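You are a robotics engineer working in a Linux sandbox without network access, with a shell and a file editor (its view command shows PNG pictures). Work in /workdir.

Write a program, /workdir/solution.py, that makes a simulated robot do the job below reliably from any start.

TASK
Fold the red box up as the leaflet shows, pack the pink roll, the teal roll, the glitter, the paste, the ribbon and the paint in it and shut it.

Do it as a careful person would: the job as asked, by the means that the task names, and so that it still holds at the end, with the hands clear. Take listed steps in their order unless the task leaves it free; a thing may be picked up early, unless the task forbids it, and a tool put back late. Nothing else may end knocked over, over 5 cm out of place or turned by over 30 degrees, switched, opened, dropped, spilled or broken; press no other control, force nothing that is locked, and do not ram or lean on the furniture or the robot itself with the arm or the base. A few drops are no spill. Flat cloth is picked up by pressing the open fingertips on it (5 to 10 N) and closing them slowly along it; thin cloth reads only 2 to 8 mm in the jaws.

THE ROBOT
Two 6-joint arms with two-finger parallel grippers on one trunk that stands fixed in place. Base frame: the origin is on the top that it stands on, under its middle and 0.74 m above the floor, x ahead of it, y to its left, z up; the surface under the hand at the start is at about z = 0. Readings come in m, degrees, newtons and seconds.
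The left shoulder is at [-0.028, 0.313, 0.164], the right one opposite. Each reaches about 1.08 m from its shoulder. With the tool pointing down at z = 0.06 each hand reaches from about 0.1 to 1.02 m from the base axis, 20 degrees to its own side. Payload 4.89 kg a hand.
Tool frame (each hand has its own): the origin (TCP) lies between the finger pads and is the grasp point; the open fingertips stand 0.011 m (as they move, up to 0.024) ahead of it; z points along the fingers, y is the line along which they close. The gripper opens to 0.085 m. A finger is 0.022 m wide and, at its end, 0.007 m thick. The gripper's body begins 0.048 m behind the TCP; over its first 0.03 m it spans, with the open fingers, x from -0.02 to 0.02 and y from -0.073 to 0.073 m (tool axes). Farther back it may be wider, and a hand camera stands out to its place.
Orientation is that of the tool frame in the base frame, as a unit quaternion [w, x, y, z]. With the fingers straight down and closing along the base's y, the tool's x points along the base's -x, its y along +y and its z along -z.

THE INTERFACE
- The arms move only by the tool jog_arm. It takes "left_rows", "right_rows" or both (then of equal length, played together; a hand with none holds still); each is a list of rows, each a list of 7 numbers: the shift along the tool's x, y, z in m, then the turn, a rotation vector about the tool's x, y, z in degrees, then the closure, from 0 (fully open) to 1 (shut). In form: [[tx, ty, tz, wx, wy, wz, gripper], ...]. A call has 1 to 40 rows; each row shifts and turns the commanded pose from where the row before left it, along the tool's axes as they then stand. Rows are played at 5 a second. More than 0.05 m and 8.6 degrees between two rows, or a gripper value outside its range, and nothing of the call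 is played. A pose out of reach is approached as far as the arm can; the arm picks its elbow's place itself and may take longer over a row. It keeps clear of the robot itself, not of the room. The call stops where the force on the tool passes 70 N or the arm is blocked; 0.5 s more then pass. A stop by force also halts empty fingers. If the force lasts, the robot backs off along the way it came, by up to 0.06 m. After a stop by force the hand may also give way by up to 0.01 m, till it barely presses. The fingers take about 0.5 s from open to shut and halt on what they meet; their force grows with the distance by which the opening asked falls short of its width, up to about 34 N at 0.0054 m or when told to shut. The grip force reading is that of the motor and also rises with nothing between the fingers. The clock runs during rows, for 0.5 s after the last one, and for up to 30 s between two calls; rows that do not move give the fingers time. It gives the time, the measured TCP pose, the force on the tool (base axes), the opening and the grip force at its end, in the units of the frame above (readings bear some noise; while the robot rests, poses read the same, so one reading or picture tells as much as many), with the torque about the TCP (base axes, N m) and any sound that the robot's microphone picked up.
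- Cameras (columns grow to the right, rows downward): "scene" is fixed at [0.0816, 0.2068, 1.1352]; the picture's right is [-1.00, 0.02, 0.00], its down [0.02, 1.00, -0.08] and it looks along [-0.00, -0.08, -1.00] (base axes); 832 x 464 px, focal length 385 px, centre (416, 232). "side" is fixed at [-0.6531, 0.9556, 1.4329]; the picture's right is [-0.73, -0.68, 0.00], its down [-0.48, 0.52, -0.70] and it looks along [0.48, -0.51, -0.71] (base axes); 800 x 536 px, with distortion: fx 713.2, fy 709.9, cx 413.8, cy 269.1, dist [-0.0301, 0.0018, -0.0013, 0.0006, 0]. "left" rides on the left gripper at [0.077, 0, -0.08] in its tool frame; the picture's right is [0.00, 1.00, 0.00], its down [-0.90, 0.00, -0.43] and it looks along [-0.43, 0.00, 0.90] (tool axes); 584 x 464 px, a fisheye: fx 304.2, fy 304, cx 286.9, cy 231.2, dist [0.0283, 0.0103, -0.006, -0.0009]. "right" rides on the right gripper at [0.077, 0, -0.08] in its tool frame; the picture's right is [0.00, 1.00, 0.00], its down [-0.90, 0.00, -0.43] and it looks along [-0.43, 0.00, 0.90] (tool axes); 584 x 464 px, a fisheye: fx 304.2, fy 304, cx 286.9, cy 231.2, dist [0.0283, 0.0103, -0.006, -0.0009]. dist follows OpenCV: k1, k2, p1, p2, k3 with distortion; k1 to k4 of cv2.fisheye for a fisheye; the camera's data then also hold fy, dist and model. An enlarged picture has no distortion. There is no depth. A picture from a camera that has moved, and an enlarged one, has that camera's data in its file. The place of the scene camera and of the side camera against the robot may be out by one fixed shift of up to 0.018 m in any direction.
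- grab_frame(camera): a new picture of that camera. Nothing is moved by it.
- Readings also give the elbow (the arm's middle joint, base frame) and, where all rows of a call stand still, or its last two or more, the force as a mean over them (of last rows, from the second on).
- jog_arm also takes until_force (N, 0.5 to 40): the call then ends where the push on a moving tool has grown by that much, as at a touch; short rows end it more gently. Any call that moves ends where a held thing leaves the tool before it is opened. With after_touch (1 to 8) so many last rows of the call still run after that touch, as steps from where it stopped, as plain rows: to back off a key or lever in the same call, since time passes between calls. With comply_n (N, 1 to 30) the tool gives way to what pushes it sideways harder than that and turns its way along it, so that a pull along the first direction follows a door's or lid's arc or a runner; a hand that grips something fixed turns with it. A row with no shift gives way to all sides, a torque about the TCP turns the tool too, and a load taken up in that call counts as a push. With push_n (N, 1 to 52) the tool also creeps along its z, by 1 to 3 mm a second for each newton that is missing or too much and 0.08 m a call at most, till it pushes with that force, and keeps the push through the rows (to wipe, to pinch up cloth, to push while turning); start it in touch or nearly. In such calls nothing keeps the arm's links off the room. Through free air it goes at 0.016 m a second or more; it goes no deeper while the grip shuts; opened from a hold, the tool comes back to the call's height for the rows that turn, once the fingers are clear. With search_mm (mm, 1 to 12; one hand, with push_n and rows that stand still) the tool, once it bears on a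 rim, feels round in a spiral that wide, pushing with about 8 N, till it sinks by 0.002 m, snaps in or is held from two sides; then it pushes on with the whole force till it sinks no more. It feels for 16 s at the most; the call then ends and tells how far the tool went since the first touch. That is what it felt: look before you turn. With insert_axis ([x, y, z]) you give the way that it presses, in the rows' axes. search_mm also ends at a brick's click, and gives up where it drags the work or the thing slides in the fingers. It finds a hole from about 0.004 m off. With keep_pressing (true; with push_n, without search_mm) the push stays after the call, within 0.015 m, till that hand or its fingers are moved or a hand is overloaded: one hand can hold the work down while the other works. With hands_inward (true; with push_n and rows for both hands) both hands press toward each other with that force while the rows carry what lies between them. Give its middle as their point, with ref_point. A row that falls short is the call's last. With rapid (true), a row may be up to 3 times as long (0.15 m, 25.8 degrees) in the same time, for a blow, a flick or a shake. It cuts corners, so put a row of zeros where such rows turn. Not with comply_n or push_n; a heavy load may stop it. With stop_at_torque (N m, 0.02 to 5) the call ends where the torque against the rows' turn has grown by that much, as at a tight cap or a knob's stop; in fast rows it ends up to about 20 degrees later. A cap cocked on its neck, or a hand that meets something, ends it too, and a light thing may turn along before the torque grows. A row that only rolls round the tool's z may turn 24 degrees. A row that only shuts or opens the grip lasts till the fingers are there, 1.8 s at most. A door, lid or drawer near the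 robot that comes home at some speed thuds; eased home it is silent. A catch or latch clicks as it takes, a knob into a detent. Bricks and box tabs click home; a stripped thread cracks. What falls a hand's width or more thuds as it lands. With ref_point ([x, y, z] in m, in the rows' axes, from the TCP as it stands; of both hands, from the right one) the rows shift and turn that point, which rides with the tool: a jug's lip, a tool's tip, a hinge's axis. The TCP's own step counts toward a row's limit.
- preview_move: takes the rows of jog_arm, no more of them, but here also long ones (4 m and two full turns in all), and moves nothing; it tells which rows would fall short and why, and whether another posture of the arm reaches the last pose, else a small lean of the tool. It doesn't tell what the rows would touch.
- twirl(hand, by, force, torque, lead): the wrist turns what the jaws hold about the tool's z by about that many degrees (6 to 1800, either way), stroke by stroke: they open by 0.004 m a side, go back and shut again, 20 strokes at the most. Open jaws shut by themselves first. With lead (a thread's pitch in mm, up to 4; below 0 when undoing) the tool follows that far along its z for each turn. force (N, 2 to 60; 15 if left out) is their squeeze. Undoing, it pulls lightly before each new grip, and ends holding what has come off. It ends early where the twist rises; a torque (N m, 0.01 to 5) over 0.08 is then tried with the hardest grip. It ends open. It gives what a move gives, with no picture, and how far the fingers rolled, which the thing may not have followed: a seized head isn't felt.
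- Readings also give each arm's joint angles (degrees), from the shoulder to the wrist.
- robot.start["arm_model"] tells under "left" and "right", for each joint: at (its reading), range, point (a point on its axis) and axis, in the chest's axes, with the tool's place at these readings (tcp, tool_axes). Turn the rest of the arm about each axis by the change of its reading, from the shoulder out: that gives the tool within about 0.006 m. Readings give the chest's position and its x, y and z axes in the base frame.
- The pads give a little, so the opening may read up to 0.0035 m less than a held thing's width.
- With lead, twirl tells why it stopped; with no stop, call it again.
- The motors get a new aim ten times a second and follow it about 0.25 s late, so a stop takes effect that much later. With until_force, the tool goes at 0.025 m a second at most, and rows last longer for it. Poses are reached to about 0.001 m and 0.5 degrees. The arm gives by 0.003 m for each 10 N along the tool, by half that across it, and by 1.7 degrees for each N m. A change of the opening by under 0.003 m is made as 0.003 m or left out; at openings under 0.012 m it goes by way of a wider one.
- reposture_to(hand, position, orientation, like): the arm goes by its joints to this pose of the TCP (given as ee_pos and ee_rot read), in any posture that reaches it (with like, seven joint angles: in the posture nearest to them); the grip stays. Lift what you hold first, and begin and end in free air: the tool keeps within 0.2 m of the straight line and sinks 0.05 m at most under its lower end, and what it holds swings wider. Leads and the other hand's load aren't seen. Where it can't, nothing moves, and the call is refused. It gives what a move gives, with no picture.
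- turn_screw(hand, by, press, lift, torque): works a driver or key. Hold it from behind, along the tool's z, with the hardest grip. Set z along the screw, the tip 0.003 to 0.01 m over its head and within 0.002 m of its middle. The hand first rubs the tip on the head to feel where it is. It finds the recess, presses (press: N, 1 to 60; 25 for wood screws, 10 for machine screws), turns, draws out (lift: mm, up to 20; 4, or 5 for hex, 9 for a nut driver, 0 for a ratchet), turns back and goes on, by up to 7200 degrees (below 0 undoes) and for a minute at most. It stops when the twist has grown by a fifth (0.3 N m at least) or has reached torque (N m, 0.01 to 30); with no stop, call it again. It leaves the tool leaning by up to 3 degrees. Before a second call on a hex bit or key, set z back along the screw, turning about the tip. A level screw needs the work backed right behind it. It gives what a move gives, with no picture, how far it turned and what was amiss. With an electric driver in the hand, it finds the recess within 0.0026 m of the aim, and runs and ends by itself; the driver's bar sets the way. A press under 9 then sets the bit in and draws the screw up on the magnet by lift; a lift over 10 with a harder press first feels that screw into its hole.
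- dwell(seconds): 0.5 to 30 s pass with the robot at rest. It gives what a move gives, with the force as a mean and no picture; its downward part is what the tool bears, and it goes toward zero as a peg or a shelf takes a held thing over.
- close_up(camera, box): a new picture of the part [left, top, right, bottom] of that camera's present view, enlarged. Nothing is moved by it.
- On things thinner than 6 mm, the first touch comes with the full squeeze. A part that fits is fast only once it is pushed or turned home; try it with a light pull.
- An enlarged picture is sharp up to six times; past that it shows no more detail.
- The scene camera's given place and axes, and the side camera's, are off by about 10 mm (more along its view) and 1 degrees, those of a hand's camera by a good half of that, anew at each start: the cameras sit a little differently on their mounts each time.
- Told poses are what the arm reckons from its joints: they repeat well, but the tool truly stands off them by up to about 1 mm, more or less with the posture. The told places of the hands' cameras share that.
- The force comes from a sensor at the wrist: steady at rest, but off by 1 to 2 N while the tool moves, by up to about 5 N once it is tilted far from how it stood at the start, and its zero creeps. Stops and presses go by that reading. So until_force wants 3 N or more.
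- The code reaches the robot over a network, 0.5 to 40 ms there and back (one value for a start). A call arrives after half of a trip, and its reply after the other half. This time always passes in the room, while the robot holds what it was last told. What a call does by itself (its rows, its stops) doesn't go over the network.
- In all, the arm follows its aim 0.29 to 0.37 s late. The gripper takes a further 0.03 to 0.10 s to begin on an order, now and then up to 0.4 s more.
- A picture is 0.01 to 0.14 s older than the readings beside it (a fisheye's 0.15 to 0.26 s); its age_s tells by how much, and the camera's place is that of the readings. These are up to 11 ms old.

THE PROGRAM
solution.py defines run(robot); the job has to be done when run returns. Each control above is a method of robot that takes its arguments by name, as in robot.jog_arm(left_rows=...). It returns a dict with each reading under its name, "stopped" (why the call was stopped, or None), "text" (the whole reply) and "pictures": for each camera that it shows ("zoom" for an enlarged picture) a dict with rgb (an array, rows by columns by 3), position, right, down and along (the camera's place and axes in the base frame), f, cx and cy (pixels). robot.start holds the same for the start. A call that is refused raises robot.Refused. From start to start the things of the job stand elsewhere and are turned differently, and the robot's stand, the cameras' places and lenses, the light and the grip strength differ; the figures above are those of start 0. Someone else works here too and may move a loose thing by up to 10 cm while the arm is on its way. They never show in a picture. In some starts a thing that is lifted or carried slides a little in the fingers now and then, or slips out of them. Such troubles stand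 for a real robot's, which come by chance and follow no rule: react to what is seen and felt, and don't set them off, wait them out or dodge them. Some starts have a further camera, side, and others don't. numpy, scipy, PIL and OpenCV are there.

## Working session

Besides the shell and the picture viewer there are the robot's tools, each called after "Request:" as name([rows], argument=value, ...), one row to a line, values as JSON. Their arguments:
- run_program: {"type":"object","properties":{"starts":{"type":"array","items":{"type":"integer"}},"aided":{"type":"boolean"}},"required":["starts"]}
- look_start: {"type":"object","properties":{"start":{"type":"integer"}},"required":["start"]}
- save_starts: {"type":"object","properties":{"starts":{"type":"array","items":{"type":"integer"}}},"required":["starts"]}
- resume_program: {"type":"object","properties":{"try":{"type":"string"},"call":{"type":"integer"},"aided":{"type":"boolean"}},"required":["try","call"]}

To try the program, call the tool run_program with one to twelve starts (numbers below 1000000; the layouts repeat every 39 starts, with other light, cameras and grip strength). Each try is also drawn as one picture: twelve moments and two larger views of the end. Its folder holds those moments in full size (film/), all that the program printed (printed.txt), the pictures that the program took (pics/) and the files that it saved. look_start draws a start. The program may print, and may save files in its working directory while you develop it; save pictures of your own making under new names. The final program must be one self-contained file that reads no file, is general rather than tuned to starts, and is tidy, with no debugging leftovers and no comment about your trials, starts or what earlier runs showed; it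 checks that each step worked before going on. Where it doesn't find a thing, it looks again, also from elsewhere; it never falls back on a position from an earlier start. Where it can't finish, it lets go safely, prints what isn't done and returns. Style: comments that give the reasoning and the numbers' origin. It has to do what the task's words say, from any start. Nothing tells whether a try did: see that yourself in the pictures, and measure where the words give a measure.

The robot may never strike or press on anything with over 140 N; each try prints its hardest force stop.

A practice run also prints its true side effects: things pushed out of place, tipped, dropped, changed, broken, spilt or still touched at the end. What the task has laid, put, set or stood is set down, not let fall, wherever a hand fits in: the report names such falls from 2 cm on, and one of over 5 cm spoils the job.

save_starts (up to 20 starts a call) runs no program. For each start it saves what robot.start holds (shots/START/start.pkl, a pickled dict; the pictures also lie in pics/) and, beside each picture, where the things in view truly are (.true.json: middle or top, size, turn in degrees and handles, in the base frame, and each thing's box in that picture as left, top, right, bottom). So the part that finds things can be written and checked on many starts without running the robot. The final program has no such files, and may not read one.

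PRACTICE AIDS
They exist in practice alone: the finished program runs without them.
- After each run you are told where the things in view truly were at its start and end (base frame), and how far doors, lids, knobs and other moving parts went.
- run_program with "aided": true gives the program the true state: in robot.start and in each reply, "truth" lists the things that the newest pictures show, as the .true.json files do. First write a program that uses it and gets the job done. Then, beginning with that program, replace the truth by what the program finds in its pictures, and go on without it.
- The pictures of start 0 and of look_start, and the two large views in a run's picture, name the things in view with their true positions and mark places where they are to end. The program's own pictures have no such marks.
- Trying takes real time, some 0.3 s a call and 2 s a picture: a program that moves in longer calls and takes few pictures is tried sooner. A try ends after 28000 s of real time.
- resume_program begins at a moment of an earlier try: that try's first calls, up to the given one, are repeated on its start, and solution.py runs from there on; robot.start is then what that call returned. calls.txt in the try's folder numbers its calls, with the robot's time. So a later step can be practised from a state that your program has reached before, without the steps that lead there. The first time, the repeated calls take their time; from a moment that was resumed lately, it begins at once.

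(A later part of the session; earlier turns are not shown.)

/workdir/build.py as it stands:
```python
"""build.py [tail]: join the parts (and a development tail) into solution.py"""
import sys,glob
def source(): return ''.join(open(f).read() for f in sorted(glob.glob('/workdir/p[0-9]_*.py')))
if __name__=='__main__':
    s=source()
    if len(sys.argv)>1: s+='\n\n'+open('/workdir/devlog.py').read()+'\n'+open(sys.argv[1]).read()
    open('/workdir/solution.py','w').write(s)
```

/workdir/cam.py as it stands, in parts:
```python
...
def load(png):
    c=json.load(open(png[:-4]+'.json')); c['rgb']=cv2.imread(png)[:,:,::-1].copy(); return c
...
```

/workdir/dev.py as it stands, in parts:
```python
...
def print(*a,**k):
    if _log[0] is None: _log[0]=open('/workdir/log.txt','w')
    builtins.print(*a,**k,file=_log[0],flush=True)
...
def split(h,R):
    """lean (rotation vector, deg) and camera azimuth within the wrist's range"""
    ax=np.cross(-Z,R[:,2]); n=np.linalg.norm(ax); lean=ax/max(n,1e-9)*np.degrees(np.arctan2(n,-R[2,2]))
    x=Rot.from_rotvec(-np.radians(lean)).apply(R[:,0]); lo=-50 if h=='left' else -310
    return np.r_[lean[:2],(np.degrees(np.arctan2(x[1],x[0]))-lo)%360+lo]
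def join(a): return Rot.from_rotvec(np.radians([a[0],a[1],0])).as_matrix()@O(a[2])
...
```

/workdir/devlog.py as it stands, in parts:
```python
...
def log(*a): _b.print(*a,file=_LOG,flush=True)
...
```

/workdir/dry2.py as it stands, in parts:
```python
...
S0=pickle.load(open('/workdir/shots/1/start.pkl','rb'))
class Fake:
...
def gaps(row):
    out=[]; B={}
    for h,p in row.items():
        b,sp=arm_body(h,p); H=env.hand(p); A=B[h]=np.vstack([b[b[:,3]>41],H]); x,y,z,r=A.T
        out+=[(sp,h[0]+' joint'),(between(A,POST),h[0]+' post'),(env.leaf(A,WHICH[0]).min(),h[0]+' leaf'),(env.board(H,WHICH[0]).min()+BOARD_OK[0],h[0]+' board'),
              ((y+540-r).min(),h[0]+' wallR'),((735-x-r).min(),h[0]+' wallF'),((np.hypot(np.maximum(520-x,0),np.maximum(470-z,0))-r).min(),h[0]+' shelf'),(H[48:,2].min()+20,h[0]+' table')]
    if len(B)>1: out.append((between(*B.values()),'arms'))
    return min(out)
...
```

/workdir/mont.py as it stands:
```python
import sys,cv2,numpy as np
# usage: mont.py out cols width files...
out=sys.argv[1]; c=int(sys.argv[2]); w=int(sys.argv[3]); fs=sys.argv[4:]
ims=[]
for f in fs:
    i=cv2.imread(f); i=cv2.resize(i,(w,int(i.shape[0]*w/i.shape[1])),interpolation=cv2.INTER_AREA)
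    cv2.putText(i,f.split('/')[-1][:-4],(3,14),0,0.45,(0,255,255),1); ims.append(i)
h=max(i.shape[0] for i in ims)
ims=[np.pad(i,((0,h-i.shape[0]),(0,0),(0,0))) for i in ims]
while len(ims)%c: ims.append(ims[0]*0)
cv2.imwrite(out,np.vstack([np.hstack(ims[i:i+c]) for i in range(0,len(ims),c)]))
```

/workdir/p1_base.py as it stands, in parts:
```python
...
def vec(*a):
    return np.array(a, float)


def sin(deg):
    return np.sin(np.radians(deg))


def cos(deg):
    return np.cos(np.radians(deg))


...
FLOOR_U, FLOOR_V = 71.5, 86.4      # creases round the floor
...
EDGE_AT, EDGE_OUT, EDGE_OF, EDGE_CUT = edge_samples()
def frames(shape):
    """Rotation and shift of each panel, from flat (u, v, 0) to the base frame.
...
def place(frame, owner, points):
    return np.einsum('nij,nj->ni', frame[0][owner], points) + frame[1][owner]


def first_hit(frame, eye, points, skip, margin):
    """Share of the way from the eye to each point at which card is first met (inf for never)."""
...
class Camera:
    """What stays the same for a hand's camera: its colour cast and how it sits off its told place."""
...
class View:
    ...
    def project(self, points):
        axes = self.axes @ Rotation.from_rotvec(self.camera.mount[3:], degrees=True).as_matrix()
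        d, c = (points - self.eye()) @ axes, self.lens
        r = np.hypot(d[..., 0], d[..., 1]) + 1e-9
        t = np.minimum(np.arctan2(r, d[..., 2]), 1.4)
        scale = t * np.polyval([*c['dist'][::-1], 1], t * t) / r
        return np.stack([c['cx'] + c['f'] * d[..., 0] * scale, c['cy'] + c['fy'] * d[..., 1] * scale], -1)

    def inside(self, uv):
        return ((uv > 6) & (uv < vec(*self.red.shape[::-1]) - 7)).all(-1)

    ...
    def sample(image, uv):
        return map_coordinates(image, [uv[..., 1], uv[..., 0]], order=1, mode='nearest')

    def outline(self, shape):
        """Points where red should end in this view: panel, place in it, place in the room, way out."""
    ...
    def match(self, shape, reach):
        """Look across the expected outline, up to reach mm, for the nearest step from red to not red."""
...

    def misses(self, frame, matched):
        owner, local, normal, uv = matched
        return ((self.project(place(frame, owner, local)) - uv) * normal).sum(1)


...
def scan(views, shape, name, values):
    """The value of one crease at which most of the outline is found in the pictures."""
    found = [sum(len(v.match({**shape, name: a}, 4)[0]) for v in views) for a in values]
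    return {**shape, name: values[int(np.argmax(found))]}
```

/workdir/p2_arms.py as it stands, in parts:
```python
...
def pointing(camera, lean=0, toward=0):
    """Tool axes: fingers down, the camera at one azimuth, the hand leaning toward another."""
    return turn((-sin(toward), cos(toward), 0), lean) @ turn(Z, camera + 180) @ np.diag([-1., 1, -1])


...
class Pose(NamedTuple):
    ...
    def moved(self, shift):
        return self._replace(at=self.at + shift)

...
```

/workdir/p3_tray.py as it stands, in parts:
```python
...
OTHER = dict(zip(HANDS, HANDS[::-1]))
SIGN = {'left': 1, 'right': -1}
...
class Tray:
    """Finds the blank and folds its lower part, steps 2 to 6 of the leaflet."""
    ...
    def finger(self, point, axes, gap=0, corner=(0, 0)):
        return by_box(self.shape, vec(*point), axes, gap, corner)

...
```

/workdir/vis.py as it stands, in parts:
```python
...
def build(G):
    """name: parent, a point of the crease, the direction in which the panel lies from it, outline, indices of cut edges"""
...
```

View /tmp/m.png

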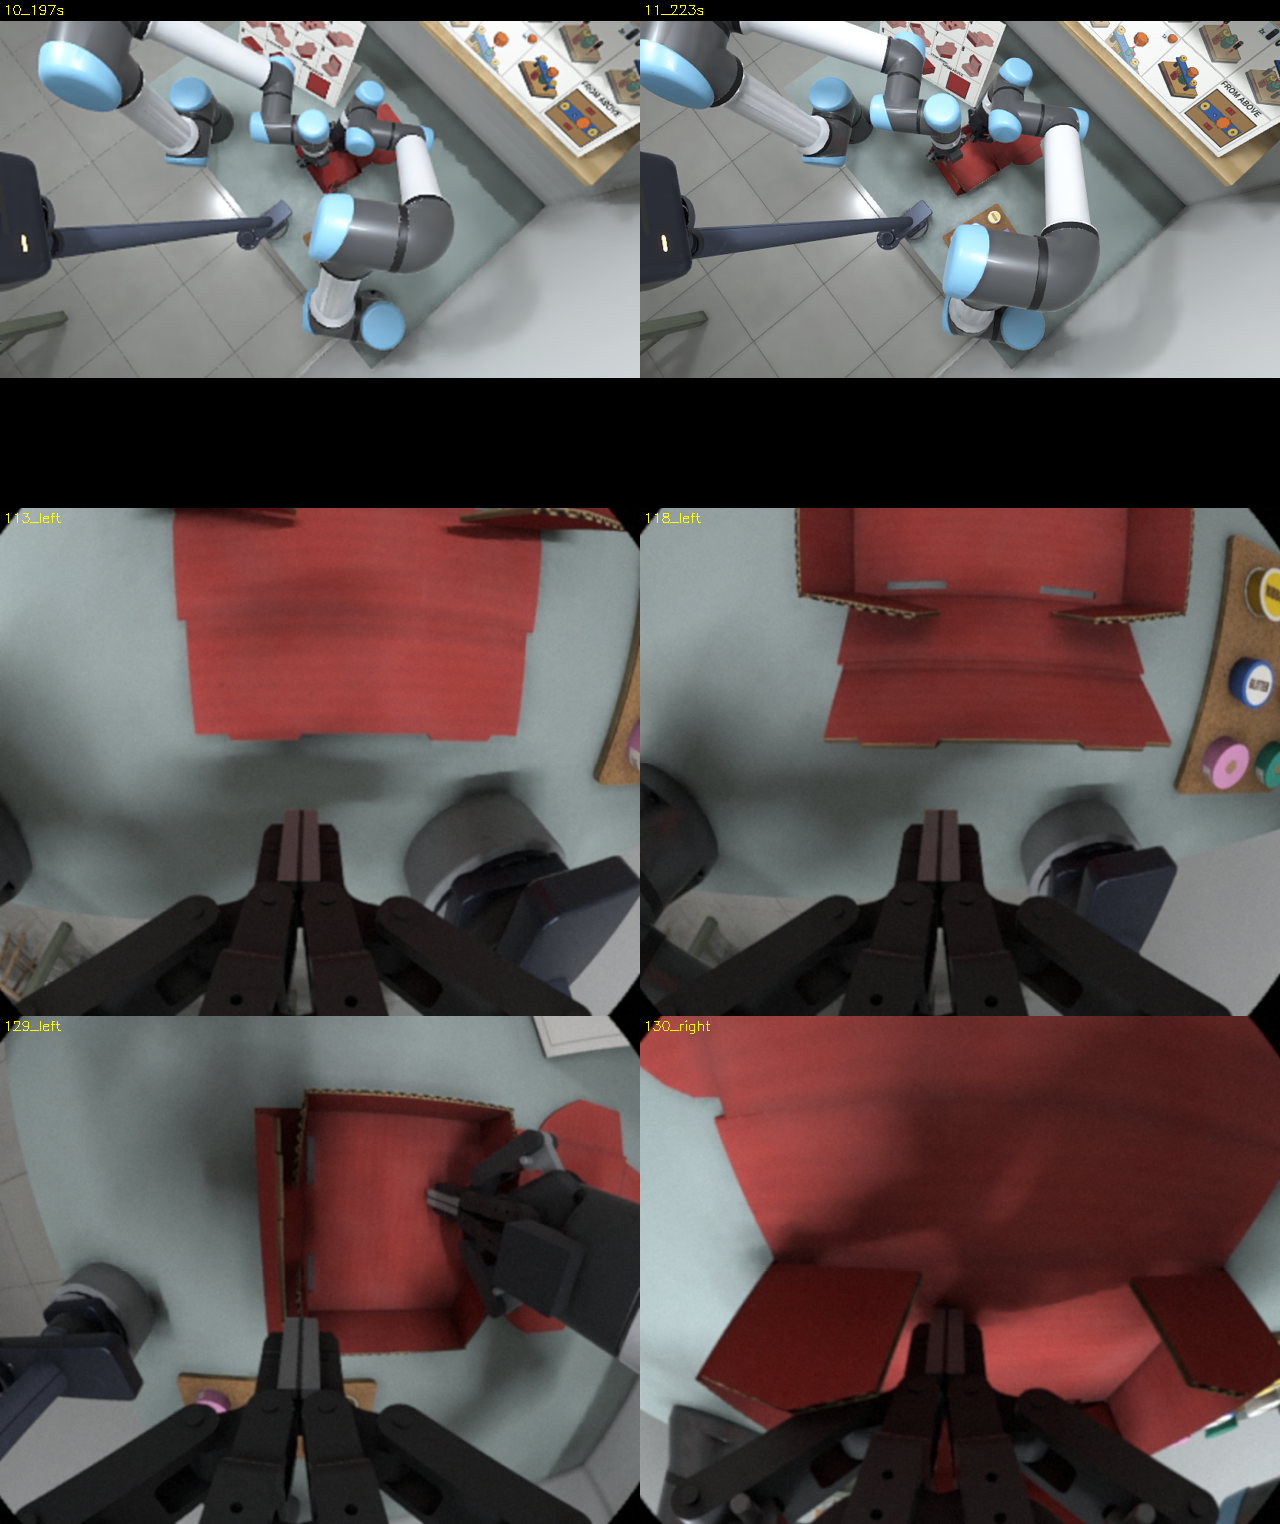

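```bash
cd /workdir && cat dry2.py env.py tv.py; tail -20 runs/032_start9/printed.txt | cut -c1-250; nproc
```

```text
"""dry run of the final parts: all moves are taken as done"""
import build,pickle
exec(build.source())
S0=pickle.load(open('/workdir/shots/1/start.pkl','rb'))
class Fake:
    def __init__(s,start): s.start=dict(start,text='',stopped=None); s.t=0
    def jog_arm(s,**k): s.t+=0.5+0.2*len(k.get('left_rows') or k['right_rows']); return s.start
    def dwell(s,seconds): s.t+=seconds+0.5; return s.start
LOG=[]
import env
WHICH=[slice(None)]
def gaps(row):
    out=[]; B={}
    for h,p in row.items():
        b,sp=arm_body(h,p); H=env.hand(p); A=B[h]=np.vstack([b[b[:,3]>41],H]); x,y,z,r=A.T
        out+=[(sp,h[0]+' joint'),(between(A,POST),h[0]+' post'),(env.leaf(A,WHICH[0]).min(),h[0]+' leaf'),(env.board(H,WHICH[0]).min()+BOARD_OK[0],h[0]+' board'),
              ((y+540-r).min(),h[0]+' wallR'),((735-x-r).min(),h[0]+' wallF'),((np.hypot(np.maximum(520-x,0),np.maximum(470-z,0))-r).min(),h[0]+' shelf'),(H[48:,2].min()+20,h[0]+' table')]
    if len(B)>1: out.append((between(*B.values()),'arms'))
    return min(out)
BOARD_OK=[0]
def _move(self,rest=0,**ways):
    import sys
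    rows,room=self.plan(ways); f=sys._getframe(1)
    while f.f_code.co_name in('go','press','begin','_press','_swing'): f=f.f_back
    if rows:
        w=min(map(gaps,rows[::-1])); LOG.append((round(w[0]),w[1],f.f_code.co_name,f.f_lineno,round(room))); self.aim=dict(rows[-1]); self.trace+=rows
    self.robot.t+=0.5+0.2*(len(rows)+rest)
Arms.move=_move; Arms.trace=[]; Arms.note=lambda s,r:None
def _press(self,touching,force,**others):
    self.arms.move(2,**others,**{h:[p.moved(5*Z).slowly(25),p.moved(-Z*0).slowly(1.5)] for h,p in touching.items()})
def _swing(self,hand,peg,depth,push,angle):
    self.arms.go(hand,peg(depth+4,0),rest=14); self.arms.go(hand,*[peg(depth*cos(a),depth*sin(a)) for a in range(1,angle+1,6)])
EXPECT={'side':78,'ear':82,'wall top':20,'front wall':48,'back wall':40,'wing':87,'flap':76,'lid':0}
Tray.view=lambda *a:None; Tray.track=lambda *a,**k:True; search=lambda v,s,*a:s
def _look(self,hands=HANDS,unknown=(),**k):
    for n in unknown: self.shape[n]=next(v for k,v in EXPECT.items() if n.endswith(k))
Tray.press=_press; Tray.swing_up=_swing; Tray.look=_look
def report(n=3):
    by={}
    for r in LOG: by.setdefault(r[2],[]).append(r)
    for k,v in by.items(): print('  ',k,[(r[0],r[1],r[3]) for r in sorted(v)[:n]],'guard',min(r[4] for r in v))
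def tray(j):
    for h in HANDS: j.fold_side(h)
    for e,s in(('front','left'),('front','right'),('back','right'),('back','left')): j.fold_ear(s,e)
    j.raise_front(); j.roll_front()
def card(shape):
    P=place(frames(shape),EDGE_OF,EDGE_AT); return np.c_[P,0*P[:,0]]
if __name__=='__main__':
    for k in range(39):
        LOG.clear(); WHICH[0]=slice(k,k+1); r=Fake(pickle.load(open(f'shots/{k}/start.pkl','rb'))); j=Tray(r); j.shape=s0=dict(zip(('x','y','yaw'),env.BOX[k]))
        c=[card(s) for s in sweep(s0,10,**BENCH)]; c0=card(s0)
        j.drag(); min(LOG)[0]<18 and print(k,env.BOX[k],min(LOG),'card leaf %.0f->%.0f board %.0f->%.0f'%(env.leaf(c0,WHICH[0])[0],min(env.leaf(x,WHICH[0])[0] for x in c),env.board(c0,WHICH[0])[0],min(env.board(x,WHICH[0])[0] for x in c)))
    LOG.clear(); WHICH[0]=slice(None); tray(j); report(4)
"""development only: leaflet and board of every layout, fine hand model"""
import numpy as np,json,glob
PX=[((131,169),(121,52)),((296,184),(307,68)),((496,146),(482,25)),((677,160),(673,43)),((869,140),(858,22)),((1059,197),(1067,78)),((1256,178),(1249,59)),((1436,173),(1450,53)),((1627,136),(1616,22)),((1841,110),(1803,0)),((116,381),(128,262)),((296,413),(297,293)),((488,410),(488,289)),((673,415),(690,297)),((856,380),(864,259)),((1086,342),(1054,230)),((1237,380),(1234,262)),((1448,370),(1430,254)),((1625,349),(1593,231)),((1799,426),(1823,309)),((97,644),(125,528)),((307,599),(295,482)),((490,582),(478,461)),((691,626),(699,509)),((875,596),(874,479)),((1052,615),(1054,493)),((1245,620),(1246,500)),((1435,620),(1433,501)),((1607,617),(1604,498)),((1798,615),(1801,490)),((121,835),(102,719)),((297,881),(316,764)),((481,875),(513,758)),((674,862),(672,741)),((872,844),(862,722)),((1046,888),(1081,771)),((1241,852),(1260,735)),((1425,847),(1427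,726)),((1615,846),(1629,726))]
LEAF=[];BOARD=[];BOX=[];GOODS=[]
for s,(a,b) in enumerate(PX):
    f=lambda p:np.array([600-(p[1]-225*(s//10))*1.6,420-(p[0]-188*(s%10))*1.6]); a,b=f(a),f(b); d=(b-a)/np.linalg.norm(b-a); LEAF.append((*a,*d))
    T={}
    for fn in glob.glob(f'/workdir/shots/{s}/pics/*.true.json'):
        for t in json.load(open(fn))['things']: T[t['name'] if t['name']!='roll' else 'roll%d'%(t['centre'][1]<-0.18)]=t
    g=T.get('board of kit goods')
    if g: BOARD.append((g['centre'][0]*1000,g['centre'][1]*1000,g['yaw']+90))
    else:
        n,o=next((n,o) for n,o in(('ribbon',(72,38)),('glitter',(0,38)),('paint',(72,-38))) if n in T); y=np.radians(T[n]['yaw']+90); c=np.array(T[n]['centre'][:2])*1000-np.array([[np.cos(y),-np.sin(y)],[np.sin(y),np.cos(y)]])@o; BOARD.append((*c,np.degrees(y)))
    g=T['red box']; BOX.append((g['centre'][0]*1000,g['centre'][1]*1000,g['yaw']+90))
LEAF,BOARD,BOX=map(np.array,(LEAF,BOARD,BOX))
def leaf(P,which=slice(None)):
    """P: rows x,y,z,radius -> least gap for each layout"""
    L=LEAF[which]; d=P[None,:,:2]-L[:,None,:2]; a=d[...,0]*L[:,None,2]+d[...,1]*L[:,None,3]; b=-d[...,0]*L[:,None,3]+d[...,1]*L[:,None,2]; z=P[None,:,2]
    face=np.max([0.40*z-0.917*a,z-270+0*a,a-192,0*a],0)
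    return (np.hypot(face,np.maximum(np.maximum(-b,b-400),0))-P[None,:,3]).min(1)
def board(P,which=slice(None),top=8):
    B=BOARD[which]; d=P[None,:,:2]-B[:,None,:2]; c,s=np.cos(np.radians(B[:,None,2])),np.sin(np.radians(B[:,None,2])); a=d[...,0]*c+d[...,1]*s; b=-d[...,0]*s+d[...,1]*c
    e=lambda A,Bb,h:np.sqrt(np.maximum(abs(a)-A,0)**2+np.maximum(abs(b)-Bb,0)**2+np.maximum(P[None,:,2]-h,0)**2)
    return (np.minimum(e(110,75,8),e(93,60,27))-P[None,:,3]).min(1)
def tipz(w): return 23.9-57.15+np.sqrt(57.15**2-(w/2-5)**2)
def hand_pts(w):
    t=tipz(w); P=[]
    for s in(1,-1):
        for back,hx,y in((0,11,7),(7,13,8),(20,13,15),(35,13,22),(51,13,31),(70,19,46),(88,19,61)):
            yy=w/2+y if back<=51 else y+(w/2)*(0.28 if back==88 else 0.6)
            P+=[(x,s*q,t-back) for x in(-hx,0,hx) for q in((w/2,yy) if back<51 else (yy/2,yy))]
    P+=[(x,y,-48) for x in(-20,0,20) for y in(-20,0,20)]
    P+=[(42*np.cos(a),42*np.sin(a),z) for a in np.radians(range(0,360,30)) for z in(-80,-105,-130,-160)]
    P+=[(x,y,z) for x in(55,75,97) for y in(-20,20) for z in(-68,-105)]
    return np.array(P,float)
def hand(p): P=hand_pts(p.gap)@p.axes.T+p.at; return np.c_[P,0*P[:,0]]
import glob,cam,time,pickle,sys
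from p1_base import *
np.set_printoptions(precision=2,suppress=True)
S=pickle.load(open('shots/1/start.pkl','rb'))['pictures']
C={h:Camera(S[h]) for h in HANDS}
def V(f): return View(cam.load(f),C['left' if 'left' in f else 'right'])
def draw(v,shape):
    im=v.lens['rgb'][:,:,::-1].copy()
    for p in v.project(v.outline(shape)[2]): cv2.circle(im,tuple(np.int32(p*8)),8,(0,255,255),-1,cv2.LINE_AA,3)
    for p in v.match(shape,2)[3]: cv2.circle(im,tuple(np.int32(p*8)),8,(0,255,0),-1,cv2.LINE_AA,3)
    return im
def brief(s): return ' '.join('%s=%.1f'%(''.join(w[0] for w in k.split()) if ' ' in k else k,x) for k,x in s.items())
TR={'left side':89,'right side':89,'left front ear':90,'right front ear':90,'left back ear':83,'right back ear':83,'front wall':90,'wall top':84,'inner wall':96}
if __name__=='__main__':
    views=[V(f) for f in sorted(glob.glob('runs/023_start1/pics/*.png'))[1:]]
    t=time.time(); s,n=fit(views,dict(x=290,y=55,yaw=-14),dict(x=50,y=50,yaw=20),list(C.values()),(12,8,4,2.5,2)); print(brief(s),[c.mount for c in C.values()],[c.gain for c in C.values()],time.time()-t)
    pickle.dump({h:C[h].mount for h in C},open('mount1.pkl','wb')); ims=[]
    for k in(262,265,268,274,279,287):
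        v=V(f'runs/030_start1/pics/{k}_right.png'); s={**TR,'x':251,'y':69,'yaw':-85,'right wing':85,'flap':-11}; t=time.time()
        s=scan([v],s,'back wall',range(0,92,3)); s,n=fit([v],s,{'x':3,'y':3,'yaw':2,'back wall':10,'lid':3,'flap':10,'left wing':5,'right wing':10})
        print(k,brief({k:x for k,x in s.items() if k not in TR}),sum(n.values()),'%.1fs'%(time.time()-t)); ims.append(draw(v,s))
    cv2.imwrite('/tmp/m.png',np.vstack([np.hstack(ims[:3]),np.hstack(ims[3:])]))
2
```

```bash
cd /workdir && cat > s4.py <<'E'
from dry2 import *
import sys
side=sys.argv[1]; s=SIGN[side]; rng=np.random.default_rng(0)
r=Fake(S0); j=Tray(r); res=[]
def score(pu,hu,hv,cam,lean,tow,floor_):
    w=(99,'')
    for b in (dict(x=274,y=50,yaw=-7),dict(x=282,y=55,yaw=-12)):
        j.shape=dict(b)
        peg=j.peg(vec(pu,FLOOR_V*s,0),s*Y,s>0); H=j.finger((hu,hv,5),pointing(cam,lean,tow))
        for rr,z in((-28,28),(55,0),(15,37),(55,105),(25,105)):
            w=min(w,gaps({side:peg(rr,z),OTHER[side]:H.moved(Z*105*(z>100))}))
            if w[0]<floor_: return w
    return w
for i in range(2500):
    pu=rng.integers(-58,56); hu=np.clip(pu+rng.integers(-60,61),-55,55); hv=-s*rng.integers(10,61 if s>0 else 46); cam=rng.integers(-180,180); lean=rng.integers(5,28); tow=-s*90+rng.integers(-90,91)
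    w=score(pu,hu,hv,cam,lean,tow,10)
    if w[0]>=10: res.append((int(abs(pu-hu)),round(w[0]),w[1],*map(int,(pu,hu,hv,cam,lean,tow))))
res.sort()
print(side,len(res))
for x in res[:12]: print(x)
print('best room')
for x in sorted(res,key=lambda x:-x[1])[:10]: print(x)
E
(timeout 500 python3 s4.py left > /tmp/a.txt & timeout 500 python3 s4.py right > /tmp/b.txt; wait); cat /tmp/a.txt /tmp/b.txt
```

```text
left 0
best room
right 182
(0, 13, 'l joint', 55, 55, 39, -40, 11, 167)
(0, 14, 'arms', 55, 55, 21, 29, 17, 166)
(0, 14, 'r board', 41, 41, 13, -170, 13, 101)
(0, 15, 'arms', 51, 51, 22, 31, 15, 168)
(0, 19, 'arms', 48, 48, 11, 154, 18, 133)
(0, 23, 'r board', 55, 55, 17, -169, 27, 127)
(0, 23, 'r board', 55, 55, 39, -131, 17, 135)
(0, 23, 'r board', 55, 55, 44, 142, 12, 146)
(1, 13, 'arms', 54, 55, 14, 42, 20, 164)
(1, 13, 'r board', 39, 38, 43, 128, 11, 122)
(1, 16, 'arms', 54, 55, 33, -41, 11, 147)
(1, 18, 'r board', 46, 45, 39, 156, 20, 115)
best room
(0, 23, 'r board', 55, 55, 17, -169, 27, 127)
(0, 23, 'r board', 55, 55, 39, -131, 17, 135)
(0, 23, 'r board', 55, 55, 44, 142, 12, 146)
(1, 23, 'r board', 54, 55, 41, -177, 11, 120)
(1, 23, 'r board', 54, 55, 43, 38, 11, 154)
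(7, 23, 'r board', 55, 48, 10, 104, 22, 152)
(30, 23, 'r board', 54, 24, 32, 84, 20, 163)
(31, 23, 'r board', 55, 24, 38, 55, 13, 151)
(42, 23, 'r board', 55, 13, 16, 149, 23, 167)
(48, 23, 'r board', 54, 6, 45, -150, 16, 168)
```

```bash
cd /workdir && cat > s4b.py <<'E'
from dry2 import *
r=Fake(S0); j=Tray(r)
for b in (dict(x=274,y=50,yaw=-7),dict(x=279,y=53,yaw=-10),dict(x=270,y=45,yaw=-10)):
  j.shape=dict(b); print(b)
  for pu in(-58,-45,-30,-10):
    for ci in(True,False):
        peg=j.peg(vec(pu,FLOOR_V,0),Y,ci)
        print(pu,ci,[(round(g[0]),g[1]) for g in (gaps({'left':peg(rr,z)}) for rr,z in((55,0),(55,105),(15,37),(-28,28)))])
E
python3 s4b.py; python3 -c "
import env,numpy as np
L=env.LEAF; print(np.round(np.c_[np.arange(39),L[:,:2],np.degrees(np.arctan2(L[:,3],L[:,2]))][np.argsort(L[:,0]+L[:,1]*1.2)][:10]))"
```

```text
{'x': 274, 'y': 50, 'yaw': -7}
-58 True [(21, 'l leaf'), (41, 'l leaf'), (59, 'l joint'), (55, 'l table')]
-58 False [(21, 'l leaf'), (41, 'l leaf'), (51, 'l leaf'), (54, 'l leaf')]
-45 True [(16, 'l leaf'), (30, 'l leaf'), (58, 'l leaf'), (55, 'l table')]
-45 False [(16, 'l leaf'), (30, 'l leaf'), (39, 'l leaf'), (43, 'l leaf')]
-30 True [(12, 'l leaf'), (19, 'l leaf'), (50, 'l leaf'), (55, 'l table')]
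-30 False [(12, 'l leaf'), (19, 'l leaf'), (25, 'l leaf'), (33, 'l leaf')]
-10 True [(2, 'l leaf'), (13, 'l leaf'), (42, 'l leaf'), (55, 'l table')]
-10 False [(0, 'l leaf'), (13, 'l leaf'), (7, 'l leaf'), (24, 'l leaf')]
{'x': 279, 'y': 53, 'yaw': -10}
-58 True [(14, 'l leaf'), (28, 'l leaf'), (55, 'l leaf'), (55, 'l table')]
-58 False [(14, 'l leaf'), (28, 'l leaf'), (38, 'l leaf'), (40, 'l leaf')]
-45 True [(10, 'l leaf'), (18, 'l leaf'), (48, 'l leaf'), (55, 'l table')]
-45 False [(10, 'l leaf'), (18, 'l leaf'), (26, 'l leaf'), (31, 'l leaf')]
-30 True [(1, 'l leaf'), (12, 'l leaf'), (41, 'l leaf'), (55, 'l table')]
-30 False [(0, 'l leaf'), (12, 'l leaf'), (12, 'l leaf'), (23, 'l leaf')]
-10 True [(0, 'l leaf'), (10, 'l leaf'), (36, 'l leaf'), (55, 'l table')]
-10 False [(0, 'l leaf'), (10, 'l leaf'), (0, 'l leaf'), (19, 'l leaf')]
{'x': 270, 'y': 45, 'yaw': -10}
-58 True [(25, 'l leaf'), (39, 'l leaf'), (62, 'l joint'), (55, 'l table')]
-58 False [(25, 'l leaf'), (39, 'l leaf'), (45, 'l leaf'), (51, 'l leaf')]
-45 True [(20, 'l leaf'), (30, 'l leaf'), (60, 'l leaf'), (55, 'l table')]
-45 False [(18, 'l leaf'), (30, 'l leaf'), (34, 'l leaf'), (42, 'l leaf')]
-30 True [(12, 'l leaf'), (22, 'l leaf'), (53, 'l leaf'), (55, 'l table')]
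-30 False [(5, 'l leaf'), (22, 'l leaf'), (20, 'l leaf'), (34, 'l leaf')]
-10 True [(8, 'l leaf'), (20, 'l leaf'), (47, 'l leaf'), (55, 'l table')]
-10 False [(0, 'l leaf'), (20, 'l leaf'), (2, 'l leaf'), (30, 'l leaf')]
[[ 35. 259. 250. -17.]
 [  5. 285. 230.  -4.]
 [ 31. 270. 246.  -9.]
 [  6. 315. 215.   3.]
 [ 19. 278. 249. -12.]
 [ 23. 318. 217.  -4.]
 [  0. 330. 210.   5.]
 [ 32. 280. 252. -15.]
 [ 13. 296. 246.  -8.]
 [ 12. 304. 241.   0.]]
```

```bash
cd /workdir && sed -i 's/for b in (dict(x=274,y=50,yaw=-7),dict(x=282,y=55,yaw=-12)):/for b in (dict(x=270,y=48,yaw=-6),dict(x=277,y=52,yaw=-10)):/; s/pu=rng.integers(-58,56);/pu=rng.integers(-58,-44) if s>0 else 52;/; s/range(2500)/range(5000)/; s/default_rng(0)/default_rng(int(sys.argv[2]))/' s4.py && (timeout 500 python3 s4.py left 1 > /tmp/a.txt & timeout 500 python3 s4.py left 2 > /tmp/b.txt; wait); cat /tmp/a.txt /tmp/b.txt
```

```text
left 765
(0, 10, 'arms', -55, -55, -60, -29, 14, -127)
(0, 10, 'arms', -55, -55, -40, -125, 23, -138)
(0, 11, 'arms', -55, -55, -60, 90, 9, -68)
(0, 11, 'arms', -55, -55, -57, -166, 12, -81)
(0, 11, 'arms', -55, -55, -55, 4, 15, -59)
(0, 11, 'arms', -55, -55, -54, 62, 26, -7)
(0, 11, 'arms', -55, -55, -48, -99, 27, -34)
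(0, 11, 'arms', -55, -55, -40, -65, 27, -25)
(0, 11, 'arms', -47, -47, -54, 6, 26, -123)
(0, 12, 'arms', -55, -55, -52, 133, 25, -53)
(0, 12, 'arms', -55, -55, -51, -167, 19, -53)
(0, 12, 'arms', -55, -55, -51, 28, 17, -71)
best room
(3, 16, 'l leaf', -58, -55, -50, -41, 27, -54)
(19, 16, 'l leaf', -58, -39, -56, -124, 22, -63)
(21, 16, 'l leaf', -58, -37, -47, -38, 25, -101)
(35, 16, 'l leaf', -58, -23, -52, -90, 21, -103)
(36, 16, 'l leaf', -58, -22, -55, -108, 25, -44)
(41, 16, 'l leaf', -58, -17, -56, -55, 22, -103)
(42, 16, 'l leaf', -58, -16, -54, -25, 13, -49)
(45, 16, 'l leaf', -58, -13, -53, -137, 22, -127)
(46, 16, 'l leaf', -58, -12, -60, -52, 19, -115)
(49, 16, 'l leaf', -58, -9, -49, -149, 23, -14)
left 765
(0, 10, 'arms', -55, -55, -46, -32, 27, -145)
(0, 11, 'arms', -55, -55, -59, -16, 15, -143)
(0, 11, 'arms', -55, -55, -59, 31, 20, -86)
(0, 11, 'arms', -55, -55, -55, -49, 25, -166)
(0, 11, 'arms', -55, -55, -52, -114, 17, -143)
(0, 11, 'arms', -55, -55, -51, -146, 26, -4)
(0, 11, 'arms', -55, -55, -37, 147, 25, -100)
(0, 11, 'arms', -55, -55, -33, 115, 24, -136)
(0, 11, 'l leaf', -47, -47, -49, -39, 20, -51)
(0, 11, 'r wallR', -55, -55, -59, 20, 26, -93)
(0, 12, 'arms', -55, -55, -60, -164, 21, -95)
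(0, 12, 'arms', -55, -55, -55, 15, 15, -104)
best room
(3, 16, 'l leaf', -58, -55, -57, -84, 18, -81)
(25, 16, 'l leaf', -58, -33, -56, -40, 18, -62)
(33, 16, 'l leaf', -58, -25, -60, -48, 17, -113)
(35, 16, 'l leaf', -58, -23, -57, -117, 19, -99)
(36, 16, 'l leaf', -58, -22, -54, -140, 15, -84)
(47, 16, 'l leaf', -58, -11, -29, -36, 26, -62)
(50, 16, 'l leaf', -58, -8, -51, 171, 23, -64)
(52, 16, 'l leaf', -58, -6, -47, 170, 18, -86)
(53, 16, 'l leaf', -58, -5, -37, 6, 18, -10)
(54, 16, 'l leaf', -58, -4, -50, -169, 20, -67)
```

```bash
cd /workdir && python3 - <<'E'
import re
s=open('p1_base.py').read()
s=s.replace('''    def misses(self, frame, matched):''','''    def clashes(self, shape):
        """For points 7 mm to either side of the outline: whether their colour speaks against this shape."""
        frame, eye = frames(shape), self.eye()
        points = np.vstack([place(frame, EDGE_OF, EDGE_AT + side * EDGE_OUT) for side in (-7, 7)])
        points = points[self.inside(self.project(points))]
        red, light = (self.sample(image, self.project(points)) for image in (self.red, self.light))
        card = np.isfinite(first_hit(frame, eye, points, -1, -3)) & (light > 90)
        bare = np.isinf(first_hit(frame, eye, points, -1, 4)) & (light > 90)
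        return np.r_[(red < 0.15 * light)[card] & (light > 200)[card], (red > 0.35 * light)[bare]]

    def misses(self, frame, matched):''')
s=s.replace('''    found = [sum(len(v.match({**shape, name: a}, 4)[0]) for v in views) for a in values]
    return {**shape, name: values[int(np.argmax(found))]}''','''    return max(({**shape, name: a} for a in values),
               key=lambda s: sum(len(v.match(s, 4)[0]) - v.clashes(s).sum() for v in views))''')
s=s.replace('"""The value of one crease at which most of the outline is found in the pictures."""','"""The shape with the value of one crease that the pictures bear out best."""')
open('p1_base.py','w').write(s)
E
cat > tl.py <<'E'
"""looks of a try: (call, views, shape, log line)"""
import build,glob,cam,pickle,re,os
exec(build.source())
def looks(run):
    d='/workdir/runs/'+run; calls=[int(l.split()[0]) for l in open(d+'/calls.txt') if 'grab_frame' in l]
    pics=[f for f in sorted(glob.glob(d+'/pics/*.png')) if not os.path.basename(f).startswith('000')]
    if len(pics)<len(calls): calls=calls[len(calls)-len(pics):]
    P=dict(zip(calls,pics)); last=0
    for l in open(d+'/log.txt'):
        m=re.match(r'\s+#(\d+) LOOK',l)
        if not m: continue
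        n=int(m[1]); shape,c,aim=pickle.load(open(d+'/state_%d.pkl'%n,'rb')); vs=[]
        for k in range(last+1,n+1):
            if k in P:
                h='left' if 'left' in P[k] else 'right'; C=Camera.__new__(Camera); C.gain,C.mount=c[h]; vs.append(View(cam.load(P[k]),C)); vs[-1].file=P[k]
        last=n; yield n,vs,shape,l.strip()
def draw(v,shape):
    im=v.lens['rgb'][:,:,::-1].copy()
    for p in v.project(v.outline(shape)[2]): cv2.circle(im,tuple(np.int32(p*8)),8,(0,255,255),-1,cv2.LINE_AA,3)
    for p in v.match(shape,2)[3]: cv2.circle(im,tuple(np.int32(p*8)),8,(0,255,0),-1,cv2.LINE_AA,3)
    return im
E
cat > /tmp/t.py <<'E'
import sys; sys.path.insert(0,'/workdir')
from tl import *
EARS=['left front ear','right front ear','right back ear','left back ear']; WHEN=[48,57,67,76]
for n,vs,s,l in looks('032_start9'):
    for e,w in zip(EARS,WHEN): s[e]=79 if n>=w else 0
    if n>=48: s['left side']=73
    if n>=57: s['right side']=71
    if n==94: s.update({'wall top':11,'inner wall':8})
    fr=lambda s:np.concatenate([v.clashes(s) for v in vs]).mean()
    o='%3d %d %.3f |'%(n,len(vs),fr(s))+' '.join('%.2f'%min(fr({**s,'x':s['x']+d*cos(a),'y':s['y']+d*sin(a)}) for a in range(0,360,45)) for d in(8,15,30,90))
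    if 40<n<100:
        o+=' | '+' '.join('%d/%d'%(scan(vs,s,e,range(0,110,5))[e],s[e]) for e in EARS)
        sc=lambda s:sum(len(v.match(s,4)[0])-v.clashes(s).sum() for v in vs)
        o+=' | '+' '.join('%d'%(sc({**s,e:80})-sc({**s,e:0})) for e in EARS)
    print(o)
E
python3 /tmp/t.py
```

```text
  2 1 0.007 |0.01 0.05 0.07 0.18
  5 2 0.001 |0.01 0.05 0.07 0.16
 10 2 0.005 |0.00 0.06 0.08 0.22
 13 2 0.004 |0.00 0.03 0.04 0.16
 23 1 0.000 |0.00 0.03 0.06 0.12
 27 2 0.009 |0.01 0.04 0.07 0.23
 39 1 0.015 |0.01 0.06 0.09 0.22
 43 2 0.010 |0.01 0.03 0.02 0.10 | 0/0 0/0 0/0 5/0 | -55 -31 -44 -24
 48 1 0.038 |0.02 0.06 0.04 0.09 | 5/79 105/0 0/0 20/0 | 7 -2 -7 8
 52 2 0.000 |0.01 0.02 0.03 0.11 | 90/79 0/0 0/0 0/0 | 18 -63 -32 -40
 57 1 0.007 |0.00 0.02 0.02 0.10 | 100/79 100/79 0/0 0/0 | 0 18 -18 -3
 61 2 0.007 |0.01 0.04 0.08 0.24 | 80/79 100/79 5/0 0/0 | 68 85 -8 -12
 67 1 0.007 |0.00 0.07 0.08 0.18 | 15/79 20/79 5/79 0/0 | 1 2 10 -1
 71 2 0.004 |0.01 0.03 0.06 0.16 | 80/79 100/79 0/79 0/0 | 62 50 0 -33
 76 1 0.015 |0.01 0.08 0.11 0.17 | 100/79 85/79 95/79 95/79 | 5 18 0 50
 80 2 0.034 |0.01 0.07 0.08 0.19 | 95/79 70/79 80/79 75/79 | 74 75 45 69
 90 1 0.003 |0.02 0.08 0.08 0.35 | 60/79 90/79 0/79 0/79 | 42 54 0 0
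 94 1 0.034 |0.03 0.08 0.10 0.21 | 80/79 105/79 0/79 0/79 | 45 36 0 0
104 2 0.029 |0.02 0.06 0.07 0.14
```

```bash
cd /workdir && cat chk.py; sed -n 1,40p s2.py
```

```text
"""fine hand/panel clearance and whole-arm clearance for planned poses (mm)"""
from dev import *
import vis
M=vis.Model()
def hand_pts(w):
    t=tipz(w); P=[]
    for s in(1,-1):
        for back,hx,y in((0,11,7),(7,13,8),(20,13,15),(35,13,22),(51,13,31),(70,19,46),(88,19,61)):
            yy=w/2+y if back<=51 else y+(w/2)*(0.28 if back==88 else 0.6)
            P+=[(x,s*q,t-back) for x in(-hx,0,hx) for q in((w/2,yy) if back<51 else (yy/2,yy))]
    P+=[(x,y,-48) for x in(-20,0,20) for y in(-20,0,20)]
    P+=[(42*cos(a),42*sin(a),z) for a in range(0,360,30) for z in(-80,-105,-130,-160)]
    P+=[(x,y,z) for x in(55,75,97) for y in(-20,20) for z in(-68,-105)]
    return np.array(P,float)
def panel_dist(X,fr,skip=()):
    out=[]
    for i,n in enumerate(M.names):
        if n in skip: continue
        x=(X-fr[1][i])@fr[0][i]; poly=np.array(M.P[n][3],float); d=np.roll(poly,-1,0)-poly; L=np.linalg.norm(d,axis=1)+1e-9
        c=(d[:,0]*(x[:,None,1]-poly[:,1])-d[:,1]*(x[:,None,0]-poly[:,0]))/L; ctr=poly.mean(0)
        c*=-np.sign(d[0,0]*(ctr[1]-poly[0,1])-d[0,1]*(ctr[0]-poly[0,0])); e=np.maximum(c.max(1),0)
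        out.append((np.hypot(e,x[:,2]).min()-1.5,n))
    return min(out)
def clear(poses,st=None,skip={}):
    """poses: hand -> (p,R,w) world"""
    ks={h:kin.ik(h,p/1000,R) for h,(p,R,w) in poses.items()}
    if any(k is None for k in ks.values()): return (-99,'IK')
    out=[]
    for h,(q,c) in ks.items():
        d=kin.room(c); out+=[(d[0]*1000,h[0]+' '+d[1]),((157-q[2])*5,h[0]+' elbow'),((q[2]-15)*3,h[0]+' stretch'),((170-abs(q[5]))*2,h[0]+' q6'),((70-abs(q[4]-90))*3,h[0]+' q5')]
        p,R,w=poses[h]; X=hand_pts(w)@R.T+p; out.append((X[48:,2].min()+10,h[0]+' table'))
        if st is not None and h in skip: d=panel_dist(X,M.frames(st),skip[h]); out.append((d[0]+10,h[0]+'/'+d[1]))
    if len(ks)>1: d=kin.between(ks['left'][1],ks['right'][1]); out.append((d[0]*1000,d[1]))
    return min(out)
def grip(st,name,at,along,gam,cam,w):
    """pose of a hand that pinches panel name with its tip at flat point at; tool leans gam from the hinge direction along"""
    i=M.names.index(name); fr=M.frames(st); out=A(*M.P[name][2],0); z=-(cos(gam)*A(*along,0)+sin(gam)*out); y=Z*cam; R=np.c_[np.cross(y,z),y,z]
    return fr[0][i]@(A(*at,0)-z*tipz(w))+fr[1][i],fr[0][i]@R,w
TRAY=dict(Ls=89,Rs=89,Lf=90,Rf=90,Lb=82,Rb=82,F=90,T=85,I=95)
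def front(st,v,R,z=18,w=9):
    fr=M.frames(st); return fr[0][0]@(A(-68.3,v,z-1.5)-R[:,2]*tipz(w))+fr[1][0],fr[0][0]@R,w
def floor(st,at,R):
    fr=M.frames(st); return fr[0][0]@tip(A(*at,1.5),R,0)+fr[1][0],fr[0][0]@R,0
def footprint(st):
    """clearance of the card from board, post and leaflet"""
    fr=M.frames(st); X=[]
    for i,n in enumerate(M.names):
        p=np.array(M.P[n][3],float); q=np.roll(p,-1,0); p=np.concatenate([p+(q-p)*t for t in(0,.25,.5,.75)]); X.append(np.c_[p,0*p[:,0]]@fr[0][i].T+fr[1][i])
    X=np.concatenate(X)
    return min((kin.boxdist(X,A(0,-280,0),A(265,-91,30)),'card/board'),(kin.leafdist(X/1000)*1000,'card/leaf'),(np.hypot(X[:,0],X[:,1]).min()-90,'card/post'))
from chk import *
import builtins,sys
pr=builtins.print
def op_wing(b,h,s,gam,cam,B0,B1,hold,floor_=0):
    n='Lw' if s>0 else 'Rw'; out=[]
    for f in(0,147,40,80,115):
        st=dict(TRAY,**b,B=B0+(B1-B0)*f/147,**{n:f})
        if s>0: st['Rw']=85
        r=clear({h:grip(st,n,(222,s*115),(1,0),gam,cam,3),OTHER[h]:hold(st)},st,{h:(n,'Lid','Fl')}); 
        if f==0: r=min(r,footprint(st))
        out.append((round(r[0]),r[1],f))
        if r[0]<floor_: break
    return min(out)
if __name__=='__main__':
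  rng=np.random.default_rng(int(sys.argv[1])); res=[]
  for i in range(7000):
    b=dict(x=rng.integers(200,400),y=rng.integers(-100,100),yaw=rng.integers(-110,30)); B0,B1=rng.integers(45,88,2); c=rng.choice([1,-1]); hv=rng.choice([-30,0,30]); hc=rng.choice([90,-90]); ln=rng.choice([-20,0,20])
    r=op_wing(b,'right',1,22,c,B0,B1,lambda st:front(st,hv,O(hc,ln,90)),12)
    if r[0]>12: res.append((r,*map(int,(*b.values(),B0,B1,c,hv,hc,ln))))
  for r in sorted(res,reverse=True)[:14]: pr(r)
```

```bash
cd /workdir && python3 mont.py /tmp/m.png 1 1000 start0/pics/000_side.png; ls runs/029_start1/pics | grep png; ls runs/030_start1/pics | grep png; cat runs/029_start1/printed.txt | tail -5 | cut -c1-300
```

```text
224_left.png
230_right.png
231_left.png
232_scene.png
237_right.png
240_right.png
245_right.png
247_right.png
248_zoom.png
254_right.png
257_right.png
258_left.png
259_scene.png
262_right.png
265_right.png
268_right.png
269_zoom.png
274_right.png
279_right.png
282_right.png
287_right.png
288_zoom.png
    ~~~~~~~^^^^^^^^^
  File "/workdir/dev.py", line 60, in check
    if worst[0]*1000<s.limit: raise Near(worst[1])
                              ^^^^^^^^^^^^^^^^^^^^
dev.Near: right w1/wallR
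```

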